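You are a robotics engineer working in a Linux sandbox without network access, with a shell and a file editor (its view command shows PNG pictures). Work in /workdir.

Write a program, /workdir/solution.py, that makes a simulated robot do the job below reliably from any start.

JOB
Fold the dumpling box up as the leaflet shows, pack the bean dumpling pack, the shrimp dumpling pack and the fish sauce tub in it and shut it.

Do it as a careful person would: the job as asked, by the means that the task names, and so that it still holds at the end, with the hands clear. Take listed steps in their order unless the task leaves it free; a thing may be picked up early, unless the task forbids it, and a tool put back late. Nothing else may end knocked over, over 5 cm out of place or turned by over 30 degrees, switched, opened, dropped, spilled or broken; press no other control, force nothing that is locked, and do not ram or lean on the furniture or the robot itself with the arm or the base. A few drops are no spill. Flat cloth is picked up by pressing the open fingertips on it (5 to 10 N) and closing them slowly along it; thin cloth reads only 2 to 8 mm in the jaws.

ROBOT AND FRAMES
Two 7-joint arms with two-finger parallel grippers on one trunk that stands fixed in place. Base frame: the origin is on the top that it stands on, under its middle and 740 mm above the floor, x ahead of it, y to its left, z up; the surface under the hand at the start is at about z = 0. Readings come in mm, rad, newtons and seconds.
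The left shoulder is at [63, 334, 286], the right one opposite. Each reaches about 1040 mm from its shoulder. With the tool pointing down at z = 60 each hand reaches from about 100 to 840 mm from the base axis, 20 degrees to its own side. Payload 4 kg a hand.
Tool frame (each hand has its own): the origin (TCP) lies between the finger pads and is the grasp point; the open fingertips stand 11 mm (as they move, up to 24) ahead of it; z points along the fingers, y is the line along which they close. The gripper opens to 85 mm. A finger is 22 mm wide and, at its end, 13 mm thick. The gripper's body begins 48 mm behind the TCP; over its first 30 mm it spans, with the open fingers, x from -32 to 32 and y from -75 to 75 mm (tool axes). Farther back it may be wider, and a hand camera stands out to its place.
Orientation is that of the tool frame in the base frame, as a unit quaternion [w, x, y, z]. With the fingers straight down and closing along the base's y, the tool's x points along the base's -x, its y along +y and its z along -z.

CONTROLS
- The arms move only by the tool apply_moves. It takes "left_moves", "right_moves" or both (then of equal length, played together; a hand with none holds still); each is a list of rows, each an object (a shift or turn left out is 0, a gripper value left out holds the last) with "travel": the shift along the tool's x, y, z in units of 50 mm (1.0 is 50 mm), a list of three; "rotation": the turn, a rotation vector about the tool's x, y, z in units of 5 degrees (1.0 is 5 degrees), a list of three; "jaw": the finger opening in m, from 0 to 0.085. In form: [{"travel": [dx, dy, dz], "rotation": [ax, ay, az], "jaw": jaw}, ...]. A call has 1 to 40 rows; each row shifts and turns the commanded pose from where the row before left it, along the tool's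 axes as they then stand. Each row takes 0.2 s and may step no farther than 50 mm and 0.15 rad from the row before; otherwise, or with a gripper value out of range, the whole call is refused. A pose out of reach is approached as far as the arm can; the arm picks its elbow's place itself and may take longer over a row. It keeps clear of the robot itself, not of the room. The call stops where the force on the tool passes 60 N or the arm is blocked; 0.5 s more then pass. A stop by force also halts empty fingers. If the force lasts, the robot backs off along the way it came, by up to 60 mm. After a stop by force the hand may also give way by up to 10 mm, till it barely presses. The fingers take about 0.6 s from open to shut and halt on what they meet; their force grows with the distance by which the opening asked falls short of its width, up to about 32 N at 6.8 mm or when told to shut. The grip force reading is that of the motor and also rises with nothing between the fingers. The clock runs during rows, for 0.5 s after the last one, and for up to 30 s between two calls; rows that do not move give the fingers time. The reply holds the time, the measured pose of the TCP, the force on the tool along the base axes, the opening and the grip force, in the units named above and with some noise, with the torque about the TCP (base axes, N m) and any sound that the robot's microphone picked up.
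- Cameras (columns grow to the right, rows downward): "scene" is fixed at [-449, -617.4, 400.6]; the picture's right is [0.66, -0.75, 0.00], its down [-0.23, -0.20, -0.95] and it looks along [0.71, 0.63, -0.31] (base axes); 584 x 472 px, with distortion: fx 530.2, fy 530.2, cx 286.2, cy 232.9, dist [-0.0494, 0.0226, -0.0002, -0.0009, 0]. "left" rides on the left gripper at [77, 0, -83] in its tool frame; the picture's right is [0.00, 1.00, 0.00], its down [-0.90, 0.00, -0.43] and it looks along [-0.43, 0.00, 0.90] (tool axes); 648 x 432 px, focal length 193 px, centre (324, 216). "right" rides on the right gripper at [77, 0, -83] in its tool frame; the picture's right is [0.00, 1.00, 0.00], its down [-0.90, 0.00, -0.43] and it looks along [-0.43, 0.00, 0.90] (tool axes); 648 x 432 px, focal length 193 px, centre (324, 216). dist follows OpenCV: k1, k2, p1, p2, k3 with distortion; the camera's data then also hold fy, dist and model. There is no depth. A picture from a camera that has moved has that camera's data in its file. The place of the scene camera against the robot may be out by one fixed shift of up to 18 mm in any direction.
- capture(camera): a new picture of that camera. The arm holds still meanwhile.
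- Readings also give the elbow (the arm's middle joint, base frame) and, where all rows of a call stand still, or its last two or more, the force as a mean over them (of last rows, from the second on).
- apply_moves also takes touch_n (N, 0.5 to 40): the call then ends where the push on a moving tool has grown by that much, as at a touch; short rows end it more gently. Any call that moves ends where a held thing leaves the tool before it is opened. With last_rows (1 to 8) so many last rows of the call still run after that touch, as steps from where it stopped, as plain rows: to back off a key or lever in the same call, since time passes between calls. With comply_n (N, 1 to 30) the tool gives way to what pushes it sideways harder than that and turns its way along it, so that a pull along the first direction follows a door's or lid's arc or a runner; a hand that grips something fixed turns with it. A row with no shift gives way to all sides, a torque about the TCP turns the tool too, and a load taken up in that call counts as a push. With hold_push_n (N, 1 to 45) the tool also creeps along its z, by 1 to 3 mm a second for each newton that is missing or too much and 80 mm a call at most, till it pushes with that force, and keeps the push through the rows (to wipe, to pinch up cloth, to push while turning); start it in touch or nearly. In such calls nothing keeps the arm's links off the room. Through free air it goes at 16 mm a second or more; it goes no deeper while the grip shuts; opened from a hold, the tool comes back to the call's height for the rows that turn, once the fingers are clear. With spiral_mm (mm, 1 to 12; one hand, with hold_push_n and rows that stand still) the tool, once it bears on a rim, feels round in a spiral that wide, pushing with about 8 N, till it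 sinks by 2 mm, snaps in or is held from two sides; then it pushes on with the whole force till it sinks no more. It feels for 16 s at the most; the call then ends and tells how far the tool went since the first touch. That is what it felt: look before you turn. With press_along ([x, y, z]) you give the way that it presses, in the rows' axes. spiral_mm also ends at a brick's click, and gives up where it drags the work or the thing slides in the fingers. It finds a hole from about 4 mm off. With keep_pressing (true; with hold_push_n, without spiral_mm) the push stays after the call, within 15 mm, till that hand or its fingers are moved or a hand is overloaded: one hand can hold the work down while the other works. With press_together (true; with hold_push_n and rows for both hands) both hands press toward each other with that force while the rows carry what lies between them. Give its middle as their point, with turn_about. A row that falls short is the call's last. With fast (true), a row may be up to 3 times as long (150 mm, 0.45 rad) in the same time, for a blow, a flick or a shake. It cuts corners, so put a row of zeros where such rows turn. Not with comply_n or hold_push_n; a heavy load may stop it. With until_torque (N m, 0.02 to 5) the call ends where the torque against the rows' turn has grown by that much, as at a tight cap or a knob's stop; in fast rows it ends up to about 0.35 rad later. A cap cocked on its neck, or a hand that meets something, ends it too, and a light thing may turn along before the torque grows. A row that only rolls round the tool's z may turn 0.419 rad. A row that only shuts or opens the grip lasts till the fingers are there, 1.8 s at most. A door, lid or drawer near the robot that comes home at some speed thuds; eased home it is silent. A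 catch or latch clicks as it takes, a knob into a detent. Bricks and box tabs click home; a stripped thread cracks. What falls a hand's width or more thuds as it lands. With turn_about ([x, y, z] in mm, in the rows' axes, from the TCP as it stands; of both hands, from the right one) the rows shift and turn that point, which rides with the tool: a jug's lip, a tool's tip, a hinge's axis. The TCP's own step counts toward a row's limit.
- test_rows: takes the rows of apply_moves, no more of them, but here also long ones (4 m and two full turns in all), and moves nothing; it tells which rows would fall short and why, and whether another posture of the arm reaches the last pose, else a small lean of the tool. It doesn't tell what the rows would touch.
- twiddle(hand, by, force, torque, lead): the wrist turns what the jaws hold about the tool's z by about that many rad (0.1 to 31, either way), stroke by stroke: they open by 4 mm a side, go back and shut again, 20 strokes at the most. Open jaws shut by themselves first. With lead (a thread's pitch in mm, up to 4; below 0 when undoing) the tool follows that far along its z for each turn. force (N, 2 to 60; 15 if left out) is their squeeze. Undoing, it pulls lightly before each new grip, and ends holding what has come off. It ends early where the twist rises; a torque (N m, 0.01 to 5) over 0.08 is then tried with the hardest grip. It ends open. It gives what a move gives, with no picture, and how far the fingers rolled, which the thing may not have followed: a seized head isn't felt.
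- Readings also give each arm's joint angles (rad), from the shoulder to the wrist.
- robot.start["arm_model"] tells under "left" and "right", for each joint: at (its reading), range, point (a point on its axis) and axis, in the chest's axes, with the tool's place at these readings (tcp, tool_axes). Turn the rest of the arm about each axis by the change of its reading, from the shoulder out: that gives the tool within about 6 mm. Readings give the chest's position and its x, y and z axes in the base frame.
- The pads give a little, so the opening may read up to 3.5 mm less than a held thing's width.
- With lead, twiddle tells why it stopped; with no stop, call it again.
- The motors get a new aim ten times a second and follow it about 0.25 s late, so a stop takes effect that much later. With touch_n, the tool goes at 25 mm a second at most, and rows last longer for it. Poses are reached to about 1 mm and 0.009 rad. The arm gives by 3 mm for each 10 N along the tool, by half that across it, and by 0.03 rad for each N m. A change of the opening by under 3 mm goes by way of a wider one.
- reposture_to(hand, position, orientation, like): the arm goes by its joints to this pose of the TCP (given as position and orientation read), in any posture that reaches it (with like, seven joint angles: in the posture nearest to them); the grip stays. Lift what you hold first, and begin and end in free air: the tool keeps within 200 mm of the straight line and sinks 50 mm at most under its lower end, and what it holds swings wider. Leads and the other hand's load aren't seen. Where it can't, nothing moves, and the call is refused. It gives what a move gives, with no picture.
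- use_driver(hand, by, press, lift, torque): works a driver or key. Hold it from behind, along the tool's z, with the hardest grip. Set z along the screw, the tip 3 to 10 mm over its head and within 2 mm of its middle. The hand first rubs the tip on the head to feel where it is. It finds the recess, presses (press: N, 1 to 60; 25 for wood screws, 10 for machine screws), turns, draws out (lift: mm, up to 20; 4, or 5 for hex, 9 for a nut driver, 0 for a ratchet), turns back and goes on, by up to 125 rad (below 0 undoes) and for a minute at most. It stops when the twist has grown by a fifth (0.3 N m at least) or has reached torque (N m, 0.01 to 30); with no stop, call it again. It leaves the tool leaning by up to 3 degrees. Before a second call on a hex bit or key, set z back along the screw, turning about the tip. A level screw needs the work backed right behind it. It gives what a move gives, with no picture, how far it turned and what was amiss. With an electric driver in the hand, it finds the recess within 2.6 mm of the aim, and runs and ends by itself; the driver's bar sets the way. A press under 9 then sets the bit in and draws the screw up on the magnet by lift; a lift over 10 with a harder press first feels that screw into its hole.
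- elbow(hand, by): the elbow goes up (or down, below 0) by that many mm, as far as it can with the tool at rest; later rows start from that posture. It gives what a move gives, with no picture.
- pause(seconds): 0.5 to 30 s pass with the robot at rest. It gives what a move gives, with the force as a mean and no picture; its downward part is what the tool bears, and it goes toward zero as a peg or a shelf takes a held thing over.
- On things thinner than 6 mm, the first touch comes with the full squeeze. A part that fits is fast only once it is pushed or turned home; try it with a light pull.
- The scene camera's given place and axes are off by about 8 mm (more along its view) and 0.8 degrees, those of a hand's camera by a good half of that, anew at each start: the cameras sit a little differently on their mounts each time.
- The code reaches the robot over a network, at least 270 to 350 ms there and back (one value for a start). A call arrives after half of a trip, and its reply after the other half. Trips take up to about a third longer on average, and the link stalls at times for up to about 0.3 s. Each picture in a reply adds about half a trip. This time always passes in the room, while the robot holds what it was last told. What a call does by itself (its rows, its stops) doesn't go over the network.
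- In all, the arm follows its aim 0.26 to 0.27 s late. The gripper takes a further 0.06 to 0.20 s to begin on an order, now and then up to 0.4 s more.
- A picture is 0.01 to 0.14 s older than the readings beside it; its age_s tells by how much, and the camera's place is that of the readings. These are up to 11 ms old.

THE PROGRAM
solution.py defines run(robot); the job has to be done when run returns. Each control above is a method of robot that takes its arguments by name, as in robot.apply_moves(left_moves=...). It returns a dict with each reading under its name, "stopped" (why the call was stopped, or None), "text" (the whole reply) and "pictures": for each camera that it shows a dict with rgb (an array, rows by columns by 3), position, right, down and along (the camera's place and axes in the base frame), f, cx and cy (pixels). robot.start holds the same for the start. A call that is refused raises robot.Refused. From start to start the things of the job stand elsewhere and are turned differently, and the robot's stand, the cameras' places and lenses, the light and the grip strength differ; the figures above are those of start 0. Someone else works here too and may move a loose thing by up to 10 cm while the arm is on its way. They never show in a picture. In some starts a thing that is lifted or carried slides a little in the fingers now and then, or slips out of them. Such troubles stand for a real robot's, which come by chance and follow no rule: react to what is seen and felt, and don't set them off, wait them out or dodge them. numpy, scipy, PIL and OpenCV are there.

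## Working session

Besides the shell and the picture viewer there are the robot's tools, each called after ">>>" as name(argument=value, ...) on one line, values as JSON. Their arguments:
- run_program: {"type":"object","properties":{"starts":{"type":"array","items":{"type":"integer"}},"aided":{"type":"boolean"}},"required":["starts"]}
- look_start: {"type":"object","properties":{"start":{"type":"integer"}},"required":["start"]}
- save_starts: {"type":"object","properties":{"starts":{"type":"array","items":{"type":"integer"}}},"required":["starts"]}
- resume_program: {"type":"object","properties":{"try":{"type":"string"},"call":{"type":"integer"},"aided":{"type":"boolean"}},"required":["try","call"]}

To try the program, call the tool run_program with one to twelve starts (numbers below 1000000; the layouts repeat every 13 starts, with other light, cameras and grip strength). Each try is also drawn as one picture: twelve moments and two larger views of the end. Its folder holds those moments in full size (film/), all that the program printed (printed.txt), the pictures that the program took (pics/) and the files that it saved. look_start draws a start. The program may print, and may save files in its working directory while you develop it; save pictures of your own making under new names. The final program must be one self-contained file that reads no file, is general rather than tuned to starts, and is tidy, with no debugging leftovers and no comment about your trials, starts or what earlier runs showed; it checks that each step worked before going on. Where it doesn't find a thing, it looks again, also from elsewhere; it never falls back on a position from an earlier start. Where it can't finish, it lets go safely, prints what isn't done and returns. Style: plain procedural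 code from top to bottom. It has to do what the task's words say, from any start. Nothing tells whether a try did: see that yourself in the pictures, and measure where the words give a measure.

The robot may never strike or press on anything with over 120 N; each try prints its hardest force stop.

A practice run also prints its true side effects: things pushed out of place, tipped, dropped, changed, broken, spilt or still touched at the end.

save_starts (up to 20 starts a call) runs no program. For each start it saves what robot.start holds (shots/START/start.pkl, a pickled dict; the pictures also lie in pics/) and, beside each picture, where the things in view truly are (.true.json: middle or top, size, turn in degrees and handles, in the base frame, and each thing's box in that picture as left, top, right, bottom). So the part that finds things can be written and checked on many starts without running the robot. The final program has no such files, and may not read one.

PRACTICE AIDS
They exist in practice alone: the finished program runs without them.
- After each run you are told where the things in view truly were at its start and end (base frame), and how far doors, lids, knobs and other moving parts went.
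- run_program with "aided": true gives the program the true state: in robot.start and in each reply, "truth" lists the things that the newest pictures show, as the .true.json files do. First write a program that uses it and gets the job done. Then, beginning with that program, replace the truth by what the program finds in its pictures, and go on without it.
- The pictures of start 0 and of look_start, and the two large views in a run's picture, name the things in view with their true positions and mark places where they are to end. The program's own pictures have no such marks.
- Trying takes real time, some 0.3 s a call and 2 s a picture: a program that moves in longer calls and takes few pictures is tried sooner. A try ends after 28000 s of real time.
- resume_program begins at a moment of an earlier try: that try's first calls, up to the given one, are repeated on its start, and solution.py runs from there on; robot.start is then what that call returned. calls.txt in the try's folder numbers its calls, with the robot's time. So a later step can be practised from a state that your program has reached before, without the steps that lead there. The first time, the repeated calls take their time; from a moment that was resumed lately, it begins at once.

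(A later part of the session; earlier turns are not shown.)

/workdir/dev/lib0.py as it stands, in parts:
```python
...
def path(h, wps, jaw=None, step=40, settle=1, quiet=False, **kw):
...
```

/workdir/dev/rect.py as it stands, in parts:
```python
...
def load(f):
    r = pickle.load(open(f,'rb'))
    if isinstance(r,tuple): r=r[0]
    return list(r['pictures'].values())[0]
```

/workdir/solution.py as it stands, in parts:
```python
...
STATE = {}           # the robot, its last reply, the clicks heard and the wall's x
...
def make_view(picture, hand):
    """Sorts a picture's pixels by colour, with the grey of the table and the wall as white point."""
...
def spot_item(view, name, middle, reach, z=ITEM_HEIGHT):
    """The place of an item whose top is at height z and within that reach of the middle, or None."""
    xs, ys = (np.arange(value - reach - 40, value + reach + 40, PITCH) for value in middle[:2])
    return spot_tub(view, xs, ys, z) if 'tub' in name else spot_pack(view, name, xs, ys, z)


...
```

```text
truly, at the start (base frame, mm): dumpling box middle [70.0, 164.0, 1.0], turned -109.0 degrees; bean dumpling pack middle [114.0, -64.0, 9.0], turned -71.0 degrees; dumpling box inside top [74.0, 163.0, 2.0], turned -109.0 degrees; shrimp dumpling pack middle [121.0, -166.0, 9.0], turned -157.0 degrees; fish sauce tub middle [9.0, -230.0, 9.0], turned -99.0 degrees; leaflet middle [343.0, -206.0, 133.0], turned -90.0 degrees; dumpling box left lid wing middle [268.0, 206.0, 1.0], turned to 0.0 degrees (shut 90.0, open 0.0); dumpling box tuck flap middle [314.0, 82.0, 1.0], turned to -0.0 degrees (shut 90.0, open 0.0); dumpling box lid middle [235.0, 109.0, 1.0], turned to -0.0 degrees (shut 90.0, open 0.0); dumpling box left back ear middle [186.0, 238.0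, 1.0], turned to 0.0 degrees (shut 90.0, open 0.0); dumpling box back wall middle [153.0, 136.0, 1.0], turned to -0.0 degrees (shut 90.0, open 0.0); dumpling box right lid wing middle [203.0, 11.0, 1.0], turned to 0.0 degrees (shut 90.0, open 0.0); dumpling box left outer wall middle [108.0, 278.0, 1.0], turned to -0.0 degrees (shut 90.0, open 0.0); dumpling box left wall top middle [120.0, 312.0, 1.0], turned to 0.0 degrees (shut 90.0, open 0.0); dumpling box left inner wall middle [131.0, 346.0, 1.0], turned to 0.0 degrees (shut 90.0, open 0.0); dumpling box right back ear middle [117.0, 35.0, 1.0], turned to 0.0 degrees (shut 90.0, open 0.0)
truly, at the end (base frame, mm): dumpling box left wall top middle [394.0, 486.0, 69.0], turned to 91.5 degrees (shut 90.0, open 0.0); dumpling box lid middle [397.0, 402.0, 69.0], turned to 91.8 degrees (shut 90.0, open 0.0); dumpling box tuck flap middle [343.0, 402.0, 38.0], turned to 87.8 degrees (shut 90.0, open 0.0); dumpling box left lid wing middle [396.0, 477.0, 43.0], turned to 95.6 degrees (shut 90.0, open 0.0); dumpling box front wall middle [341.0, 402.0, 35.0], turned to 90.4 degrees (shut 90.0, open 0.0); dumpling box left inner wall middle [394.0, 483.0, 35.0], turned to 87.9 degrees (shut 90.0, open 0.0); dumpling box left outer wall middle [394.0, 488.0, 35.0], turned to 89.6 degrees (shut 90.0, open 0.0); dumpling box right wall top middle [394.0, 318.0, 69.0], turned to 89.4 degrees (shut 90.0, open 0.0); dumpling box back wall middle [448.0, 402.0, 35.0], turned to 88.5 degrees (shut 90.0, open 0.0); dumpling box right lid wing middle [396.0, 327.0, 43.0], turned to 95.8 degrees (shut 90.0, open 0.0); dumpling box right inner wall middle [394.0, 321.0, 36.0], turned to 90.0 degrees (shut 90.0, open 0.0); dumpling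 box right outer wall middle [394.0, 316.0, 35.0], turned to 89.6 degrees (shut 90.0, open 0.0)
truly, parts that move: dumpling box left lid wing turns from 90 (shut) to 0 (open) degrees: 0 at the start, 0 to 172 on the way, 95.6 at the end; dumpling box tuck flap turns from 90 (shut) to 0 (open) degrees: -0 at the start, -0 to 108.2 on the way, 87.8 at the end; dumpling box lid turns from 90 (shut) to 0 (open) degrees: -0 at the start, -1.9 to 91.8 on the way, 91.8 at the end; dumpling box left back ear turns from 90 (shut) to 0 (open) degrees: 0 at the start, 0 to 172 on the way, 89.5 at the end; dumpling box back wall turns from 90 (shut) to 0 (open) degrees: -0 at the start, -0.1 to 90.3 on the way, 88.5 at the end; dumpling box right lid wing turns from 90 (shut) to 0 (open) degrees: 0 at the start, 0 to 172 on the way, 95.8 at the end; dumpling box left outer wall turns from 90 (shut) to 0 (open) degrees: -0 at the start, -0.2 to 90.4 on the way, 89.6 at the end; dumpling box left wall top turns from 90 (shut) to 0 (open) degrees: 0 at the start, 0 to 102.9 on the way, 91.5 at the end
The box is folded, packed and shut.

start 7010: the program ran to its end; ended at 925 s after 384 calls; force stops 0; side effects: none; picture: runs/087_start7010/film.png
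truly, at the start (base frame, mm): dumpling box middle [93.0, 164.0, 1.0], turned -108.0 degrees; bean dumpling pack middle [168.0, -77.0, 9.0], turned 36.0 degrees; dumpling box inside top [97.0, 163.0, 2.0], turned -108.0 degrees; shrimp dumpling pack middle [79.0, -206.0, 9.0], turned -174.0 degrees; fish sauce tub middle [215.0, 63.0, 11.0], turned 164.0 degrees; dumpling box tuck flap middle [337.0, 84.0, 1.0], turned to 0.0 degrees (shut 90.0, open 0.0); leaflet middle [371.0, -208.0, 133.0], turned -92.0 degrees; dumpling box right lid wing middle [227.0, 12.0, 1.0], turned to 0.0 degrees (shut 90.0, open 0.0); dumpling box lid middle [258.0, 110.0, 1.0], turned to 0.0 degrees (shut 90.0, open 0.0); dumpling box left lid wing middle [291.0, 208.0, 1.0], turned to 0.0 degrees (shut 90.0, open 0.0); dumpling box back wall middle [176.0, 137.0, 1.0], turned to -0.0 degrees (shut 90.0, open 0.0); dumpling box right back ear middle [141.0, 36.0, 1.0], turned to 0.0 degrees (shut 90.0, open 0.0); dumpling box left back ear middle [208.0, 239.0, 1.0], turned to 0.0 degrees (shut 90.0, open 0.0); dumpling box left inner wall middle [152.0, 347.0, 1.0], turned to 0.0 degrees (shut 90.0, open 0.0); dumpling box left wall top middle [141.0, 313.0, 1.0], turned to 0.0 degrees (shut 90.0, open 0.0); dumpling box left outer wall middle [130.0, 278.0, 1.0], turned to -0.0 degrees (shut 90.0, open 0.0)
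truly, at the end (base frame, mm): dumpling box left wall top middle [444.0, 428.0, 69.0], turned to 91.1 degrees (shut 90.0, open 0.0); dumpling box lid middle [446.0, 344.0, 69.0], turned to 90.7 degrees (shut 90.0, open 0.0); dumpling box left lid wing middle [445.0, 418.0, 44.0], turned to 99.2 degrees (shut 90.0, open 0.0); dumpling box tuck flap middle [393.0, 344.0, 38.0], turned to 88.8 degrees (shut 90.0, open 0.0); dumpling box front wall middle [391.0, 344.0, 35.0], turned to 89.9 degrees (shut 90.0, open 0.0); dumpling box left inner wall middle [444.0, 425.0, 36.0], turned to 88.3 degrees (shut 90.0, open 0.0); dumpling box left outer wall middle [444.0, 430.0, 35.0], turned to 89.6 degrees (shut 90.0, open 0.0); dumpling box right wall top middle [445.0, 261.0, 69.0], turned to 88.1 degrees (shut 90.0, open 0.0); dumpling box back wall middle [498.0, 345.0, 35.0], turned to 89.4 degrees (shut 90.0, open 0.0); dumpling box right lid wing middle [446.0, 270.0, 43.0], turned to 95.8 degrees (shut 90.0, open 0.0); dumpling box right inner wall middle [445.0, 264.0, 36.0], turned to 91.3 degrees (shut 90.0, open 0.0); dumpling box right outer wall middle [445.0, 258.0, 35.0], turned to 89.6 degrees (shut 90.0, open 0.0); leaflet middle [371.0, -208.0, 133.0], turned -92.0 degrees
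truly, parts that move: dumpling box tuck flap turns from 90 (shut) to 0 (open) degrees: 0 at the start, 0 to 112.9 on the way, 88.8 at the end; dumpling box right lid wing turns from 90 (shut) to 0 (open) degrees: 0 at the start, 0 to 172 on the way, 95.8 at the end; dumpling box lid turns from 90 (shut) to 0 (open) degrees: 0 at the start, -1.9 to 90.7 on the way, 90.7 at the end; dumpling box left lid wing turns from 90 (shut) to 0 (open) degrees: 0 at the start, 0 to 172 on the way, 99.2 at the end; dumpling box back wall turns from 90 (shut) to 0 (open) degrees: -0 at the start, -0.1 to 90.1 on the way, 89.4 at the end; dumpling box right back ear turns from 90 (shut) to 0 (open) degrees: 0 at the start, 0 to 172 on the way, 89.5 at the end; dumpling box left back ear turns from 90 (shut) to 0 (open) degrees: 0 at the start, 0 to 172 on the way, 89.5 at the end; dumpling box left inner wall turns from 90 (shut) to 0 (open) degrees: 0 at the start, 0 to 106.8 on the way, 88.3 at the end
The box is folded, packed and shut.

start 7011: the program ran to its end; ended at 903 s after 382 calls; force stops 0; side effects: none; picture: runs/087_start7011/film.png
truly, at the start (base frame, mm): dumpling box middle [51.0, 159.0, 1.0], turned -54.0 degrees; bean dumpling pack middle [43.0, -212.0, 9.0], turned 77.0 degrees; dumpling box inside top [54.0, 162.0, 2.0], turned -54.0 degrees; shrimp dumpling pack middle [182.0, -133.0, 9.0], turned -177.0 degrees; fish sauce tub middle [148.0, -301.0, 9.0], turned 4.0 degrees; leaflet middle [362.0, -220.0, 133.0], turned -85.0 degrees; dumpling box right lid wing middle [253.0, 178.0, 1.0], turned to 0.0 degrees (shut 90.0, open 0.0); dumpling box right inner wall middle [163.0, 4.0, 1.0], turned to 0.0 degrees (shut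 90.0, open 0.0); dumpling box right back ear middle [183.0, 123.0, 1.0], turned to 0.0 degrees (shut 90.0, open 0.0); dumpling box right wall top middle [142.0, 33.0, 1.0], turned to 0.0 degrees (shut 90.0, open 0.0); dumpling box right outer wall middle [121.0, 62.0, 1.0], turned to -0.0 degrees (shut 90.0, open 0.0); cross slat middle [169.0, -585.0, 15.0], turned 0.0 degrees; dumpling box lid middle [192.0, 261.0, 1.0], turned to -0.0 degrees (shut 90.0, open 0.0); dumpling box tuck flap middle [259.0, 310.0, 1.0], turned to -0.0 degrees (shut 90.0, open 0.0); dumpling box back wall middle [122.0, 211.0, 1.0], turned to -0.0 degrees (shut 90.0, open 0.0); cross slat middle [169.0, -641.0, 15.0], turned 0.0 degrees
truly, at the end (base frame, mm): dumpling box left wall top middle [444.0, 431.0, 69.0], turned to 89.9 degrees (shut 90.0, open 0.0); dumpling box lid middle [446.0, 347.0, 69.0], turned to 91.1 degrees (shut 90.0, open 0.0); dumpling box left lid wing middle [445.0, 421.0, 43.0], turned to 98.6 degrees (shut 90.0, open 0.0); dumpling box tuck flap middle [393.0, 347.0, 37.0], turned to 88.5 degrees (shut 90.0, open 0.0); dumpling box front wall middle [391.0, 347.0, 35.0], turned to 90.0 degrees (shut 90.0, open 0.0); dumpling box left inner wall middle [444.0, 428.0, 36.0], turned to 89.5 degrees (shut 90.0, open 0.0); dumpling box left outer wall middle [444.0, 433.0, 35.0], turned to 89.6 degrees (shut 90.0, open 0.0); dumpling box right wall top middle [445.0, 263.0, 69.0], turned to 90.3 degrees (shut 90.0, open 0.0); dumpling box back wall middle [498.0, 347.0, 35.0], turned to 89.3 degrees (shut 90.0, open 0.0); dumpling box right lid wing middle [446.0, 272.0, 43.0], turned to 95.5 degrees (shut 90.0, open 0.0); dumpling box right inner wall middle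 [445.0, 266.0, 36.0], turned to 89.1 degrees (shut 90.0, open 0.0); dumpling box right outer wall middle [445.0, 261.0, 35.0], turned to 89.6 degrees (shut 90.0, open 0.0); leaflet middle [362.0, -220.0, 133.0], turned -85.0 degrees
truly, parts that move: dumpling box right lid wing turns from 90 (shut) to 0 (open) degrees: 0 at the start, 0 to 172 on the way, 95.5 at the end; dumpling box right inner wall turns from 90 (shut) to 0 (open) degrees: 0 at the start, 0 to 105.9 on the way, 89.1 at the end; dumpling box right back ear turns from 90 (shut) to 0 (open) degrees: 0 at the start, 0 to 172 on the way, 89.5 at the end; dumpling box right wall top turns from 90 (shut) to 0 (open) degrees: 0 at the start, 0 to 103.1 on the way, 90.3 at the end; dumpling box right outer wall turns from 90 (shut) to 0 (open) degrees: -0 at the start, -0 to 90.4 on the way, 89.6 at the end; dumpling box lid turns from 90 (shut) to 0 (open) degrees: -0 at the start, -1.8 to 91.1 on the way, 91.1 at the end; dumpling box tuck flap turns from 90 (shut) to 0 (open) degrees: -0 at the start, -0 to 113.2 on the way, 88.5 at the end; dumpling box back wall turns from 90 (shut) to 0 (open) degrees: -0 at the start, -0.1 to 90.3 on the way, 89.3 at the end
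The box is folded, packed and shut.
```

```bash
cd /workdir; cat dev/inbox.py; python3 dev/inbox.py 087; ls runs/087_start7000; sed -n '1,3p;240,243p' runs/087_start7000/calls.txt | cut -c1-200; cmp solution.py tmp/final_087.py && echo same
```

```text
import sys,glob,json,cv2,numpy as np
rows=[]
for d in sorted(glob.glob('/workdir/runs/%s_*'%sys.argv[1]),key=lambda d:int(d.split('start')[1])):
    seq=[];tiles=[]
    fs=sorted(glob.glob(d+'/pics/*_left.json'))[1:]
    for f in fs:
        j=json.load(open(f)); p=np.array(j['position']); a=np.array(j['along'])
        if p[1]>300 and 232<p[2]<246 and a[0]>0.5: seq.append('B'); tiles.append(f)
        elif p[1]<0 and p[2]>305: seq.append('s')
        elif p[1]<200 and p[2]<240: seq.append('p')
        else: seq.append('.')
    print(d.split('/')[-1],''.join(seq))
    ims=[]
    for f in tiles:
        im=cv2.imread(f[:-4]+'png')[70:270,224:424]; im=np.clip(im*(130/im.mean()),0,255).astype(np.uint8); ims.append(im)
    ims=ims[-5:]; ims+= [np.zeros((200,200,3),np.uint8)]*(5-len(ims))
    r=cv2.resize(np.hstack(ims),(800,160)); cv2.putText(r,d.split('start')[1],(3,15),0,0.55,(0,255,255),2); rows.append(r)
if len(rows)%2: rows.append(rows[0]*0)
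h=len(rows)//2
cv2.imwrite('/workdir/tmp/a.png',np.hstack([np.vstack(rows[:h]),np.vstack(rows[h:])]))
087_start7000 .................spBspB.spBspB....
087_start7001 .................spB.spBspBspB....
087_start7002 .................spBspBspB....
087_start7003 .................spBspB.spBspB....
087_start7004 .................spBspBspB....
087_start7005 ................spBspBspB.ss..B....
087_start7006 .................spBspBspB....
087_start7007 .................spBspBspB....
087_start7008 .................spBspBspB....
087_start7009 .................spBspBspB....
087_start7010 ....sp..............spBspBspB.spB....
087_start7011 .................spBspB.spB.spBspB....
calls.txt
film
film.png
pics
printed.txt
solution.py
1 2.6 s apply_moves
2 4.4 s apply_moves
3 12.2 s reposture_to
240 528.1 s apply_moves
241 528.4 s capture
242 529.3 s test_rows
243 530.0 s test_rows
same
```

View /workdir/tmp/a.png

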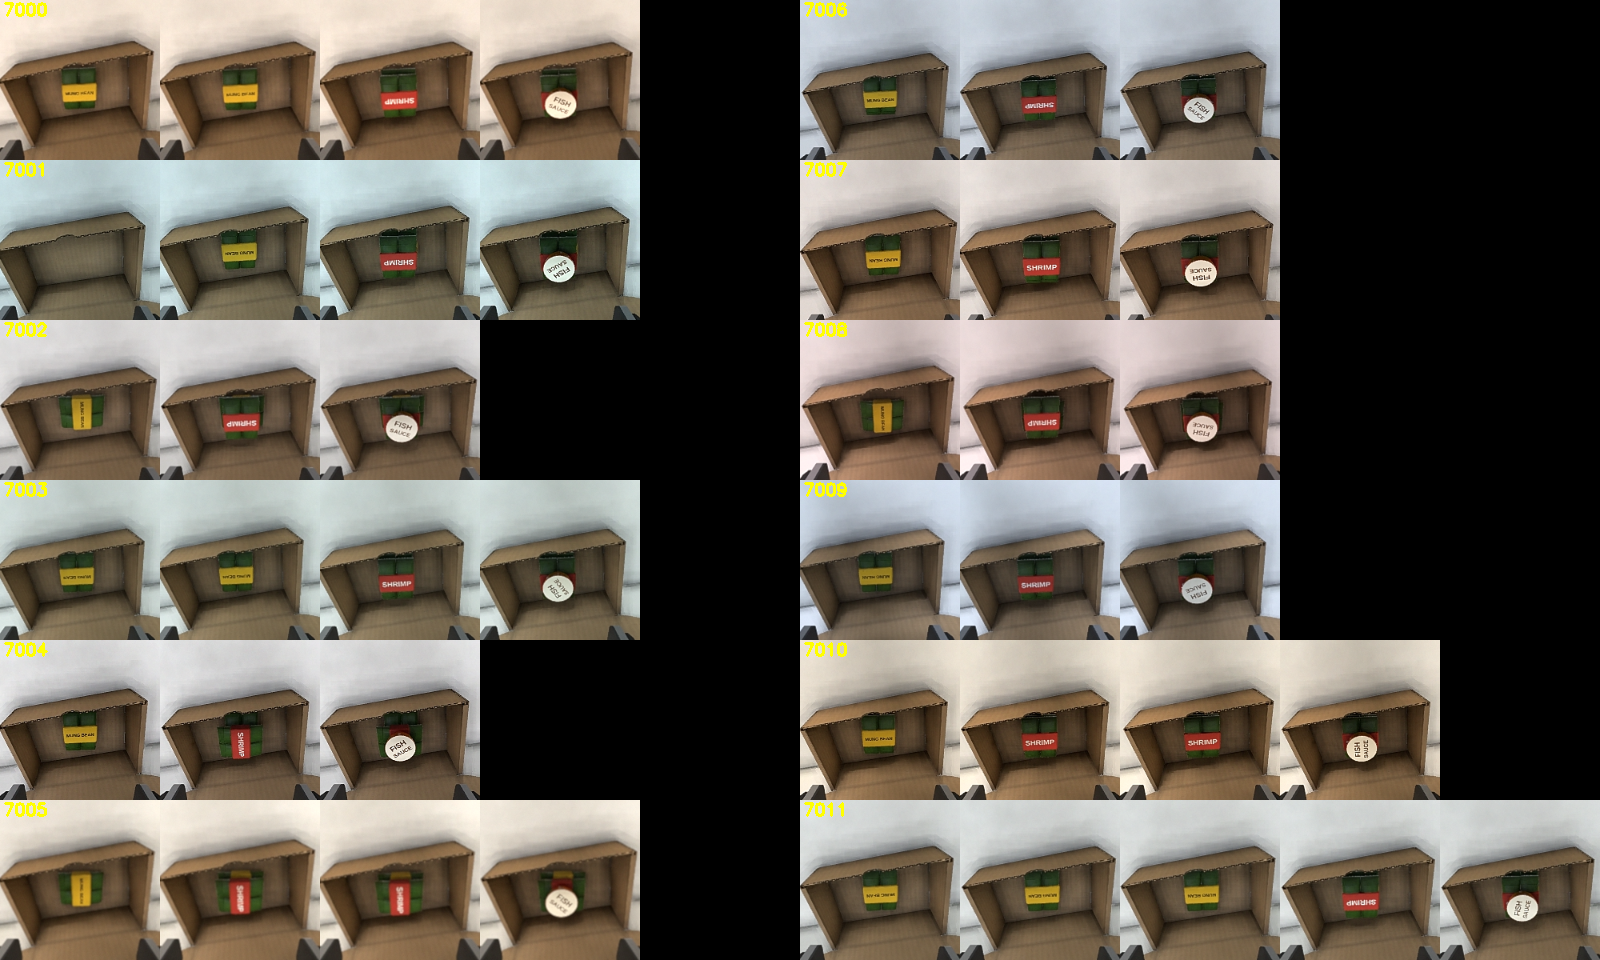

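```bash
cd /workdir && cat > tmp/trips.py <<'E'
import sys,glob,json,cv2,numpy as np
sys.path.insert(0,'/workdir')
import solution as S
for s,name in ((7000,'shrimp dumpling pack'),(7001,'bean dumpling pack'),(7003,'shrimp dumpling pack'),(7005,'fish sauce tub'),(7010,'fish sauce tub'),(7011,'shrimp dumpling pack')):
    S.STATE['wall']=499; out=[]
    for f in sorted(glob.glob('runs/087_start%d/pics/*_left.json'%s))[1:]:
        j=json.load(open(f)); p=np.array(j['position'])
        if p[1]<200 and p[2]<240:
            j['rgb']=cv2.imread(f[:-4]+'png')[...,::-1]
            r=S.spot_item(S.make_view(j,'left'),name,(170,-80),310)
            out.append(None if r is None else tuple(int(x) for x in r[:2]))
    print(s,name,out)
ims=[cv2.resize(cv2.imread(sorted(glob.glob('runs/087_start%d/pics/*_left.png'%s))[-1])[40:300,194:454],(260,260)) for s in range(7000,7012)]
cv2.imwrite('tmp/a.png',np.vstack([np.hstack(ims[:6]),np.hstack(ims[6:])]))
E
python3 tmp/trips.py; cat runs/087_start70*/printed.txt | sort | uniq -c
```

```text
7000 shrimp dumpling pack [(188, -106), (173, -108), (178, -31), None]
7001 bean dumpling pack [(30, -218), (-34, -268), None, None]
7003 shrimp dumpling pack [(188, -109), (192, -108), (211, -48), None]
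7005 fish sauce tub [None, (212, -127), (199, -117)]
7010 fish sauce tub [(215, 62), (187, -183), (185, -185), (186, -184), (235, -116)]
7011 shrimp dumpling pack [(187, -133), (181, -132), (206, 92), (165, 22), None]
     12 The box is folded, packed and shut.
```

View /workdir/tmp/a.png

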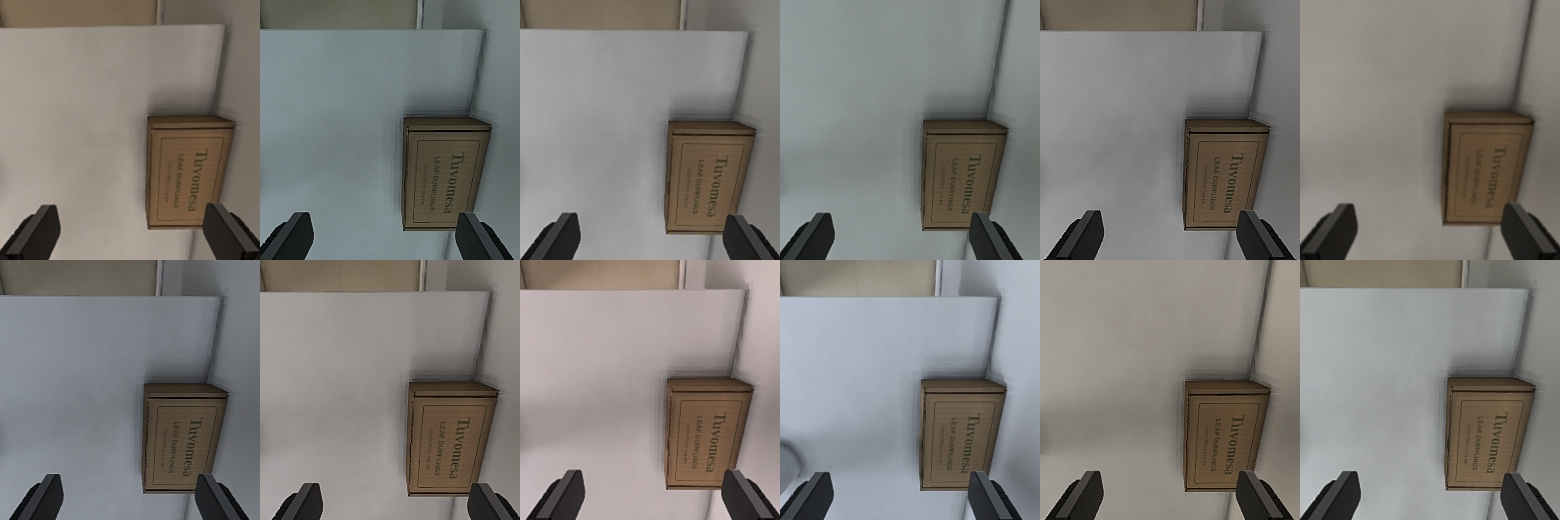

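```bash
cd /workdir && cat > tmp/trips2.py <<'E'
import sys,glob,json,cv2,numpy as np
sys.path.insert(0,'/workdir')
import solution as S
S.STATE['wall']=499
for s,name,rng in ((7005,'fish sauce tub',slice(22,31)),(7001,'bean dumpling pack',slice(17,23))):
    for f in sorted(glob.glob('runs/087_start%d/pics/*_left.json'%s))[1:][rng]:
        j=json.load(open(f)); j['rgb']=cv2.imread(f[:-4]+'png')[...,::-1]
        r=S.spot_item(S.make_view(j,'left'),name,(170,-80),310)
        print(s,f[-13:],np.round(j['position']),None if r is None else r.round())
for s in (7000,7001,7003,7005,7010,7011):
    L=[l.split() for l in open('runs/087_start%d/calls.txt'%s)]
    out=[];i=0
    for k,l in enumerate(L):
        if l[3]=='test_rows' and L[k+1][3]=='apply_moves':
            n=0
            while L[k+1+n][3]=='apply_moves': n+=1
            if n>2: out.append((n,round(float(L[k+n][1])-float(l[1]))))
    print(s,out)
E
python3 tmp/trips2.py; cmp solution.py tmp/final_087.py && echo "solution.py = tested build"
```

```text
7005 293_left.json [  83. -139.  322.] [ 198. -125.    0.]
7005 297_left.json [134. -51. 198.] [ 199. -117.    0.]
7005 310_left.json [331. 361. 237.] [323. 146.   0.]
7005 312_left.json [397. 422. 251.] [330. 155.   0.]
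7005 316_left.json [ 169. -166.  321.] None
7005 318_left.json [ 263. -173.  323.] None
7005 320_left.json [342. 137. 323.] [341. 151.   0.]
7005 324_left.json [259. 216. 197.] [326. 151.   0.]
7005 339_left.json [331. 357. 240.] None
7001 260_left.json [  89. -141.  326.] [  32. -222.  -59.]
7001 264_left.json [ -15. -134.  198.] [  31. -219.  -60.]
7001 275_left.json [326. 367. 236.] None
7001 277_left.json [391. 430. 249.] None
7001 281_left.json [ 175. -167.  324.] [ -27. -269.  -58.]
7001 285_left.json [ -90. -168.  189.] [ -34. -269.  -59.]
7000 [(12, 30), (9, 24), (13, 32), (13, 35)]
7001 [(8, 26), (13, 36), (12, 28), (13, 34)]
7003 [(13, 34), (6, 19), (13, 33), (13, 35)]
7005 [(12, 30), (12, 29), (10, 28), (12, 33)]
7010 [(13, 31), (12, 32), (12, 29), (8, 26), (13, 33)]
7011 [(12, 31), (9, 26), (7, 22), (12, 30), (12, 29)]
solution.py = tested build
```

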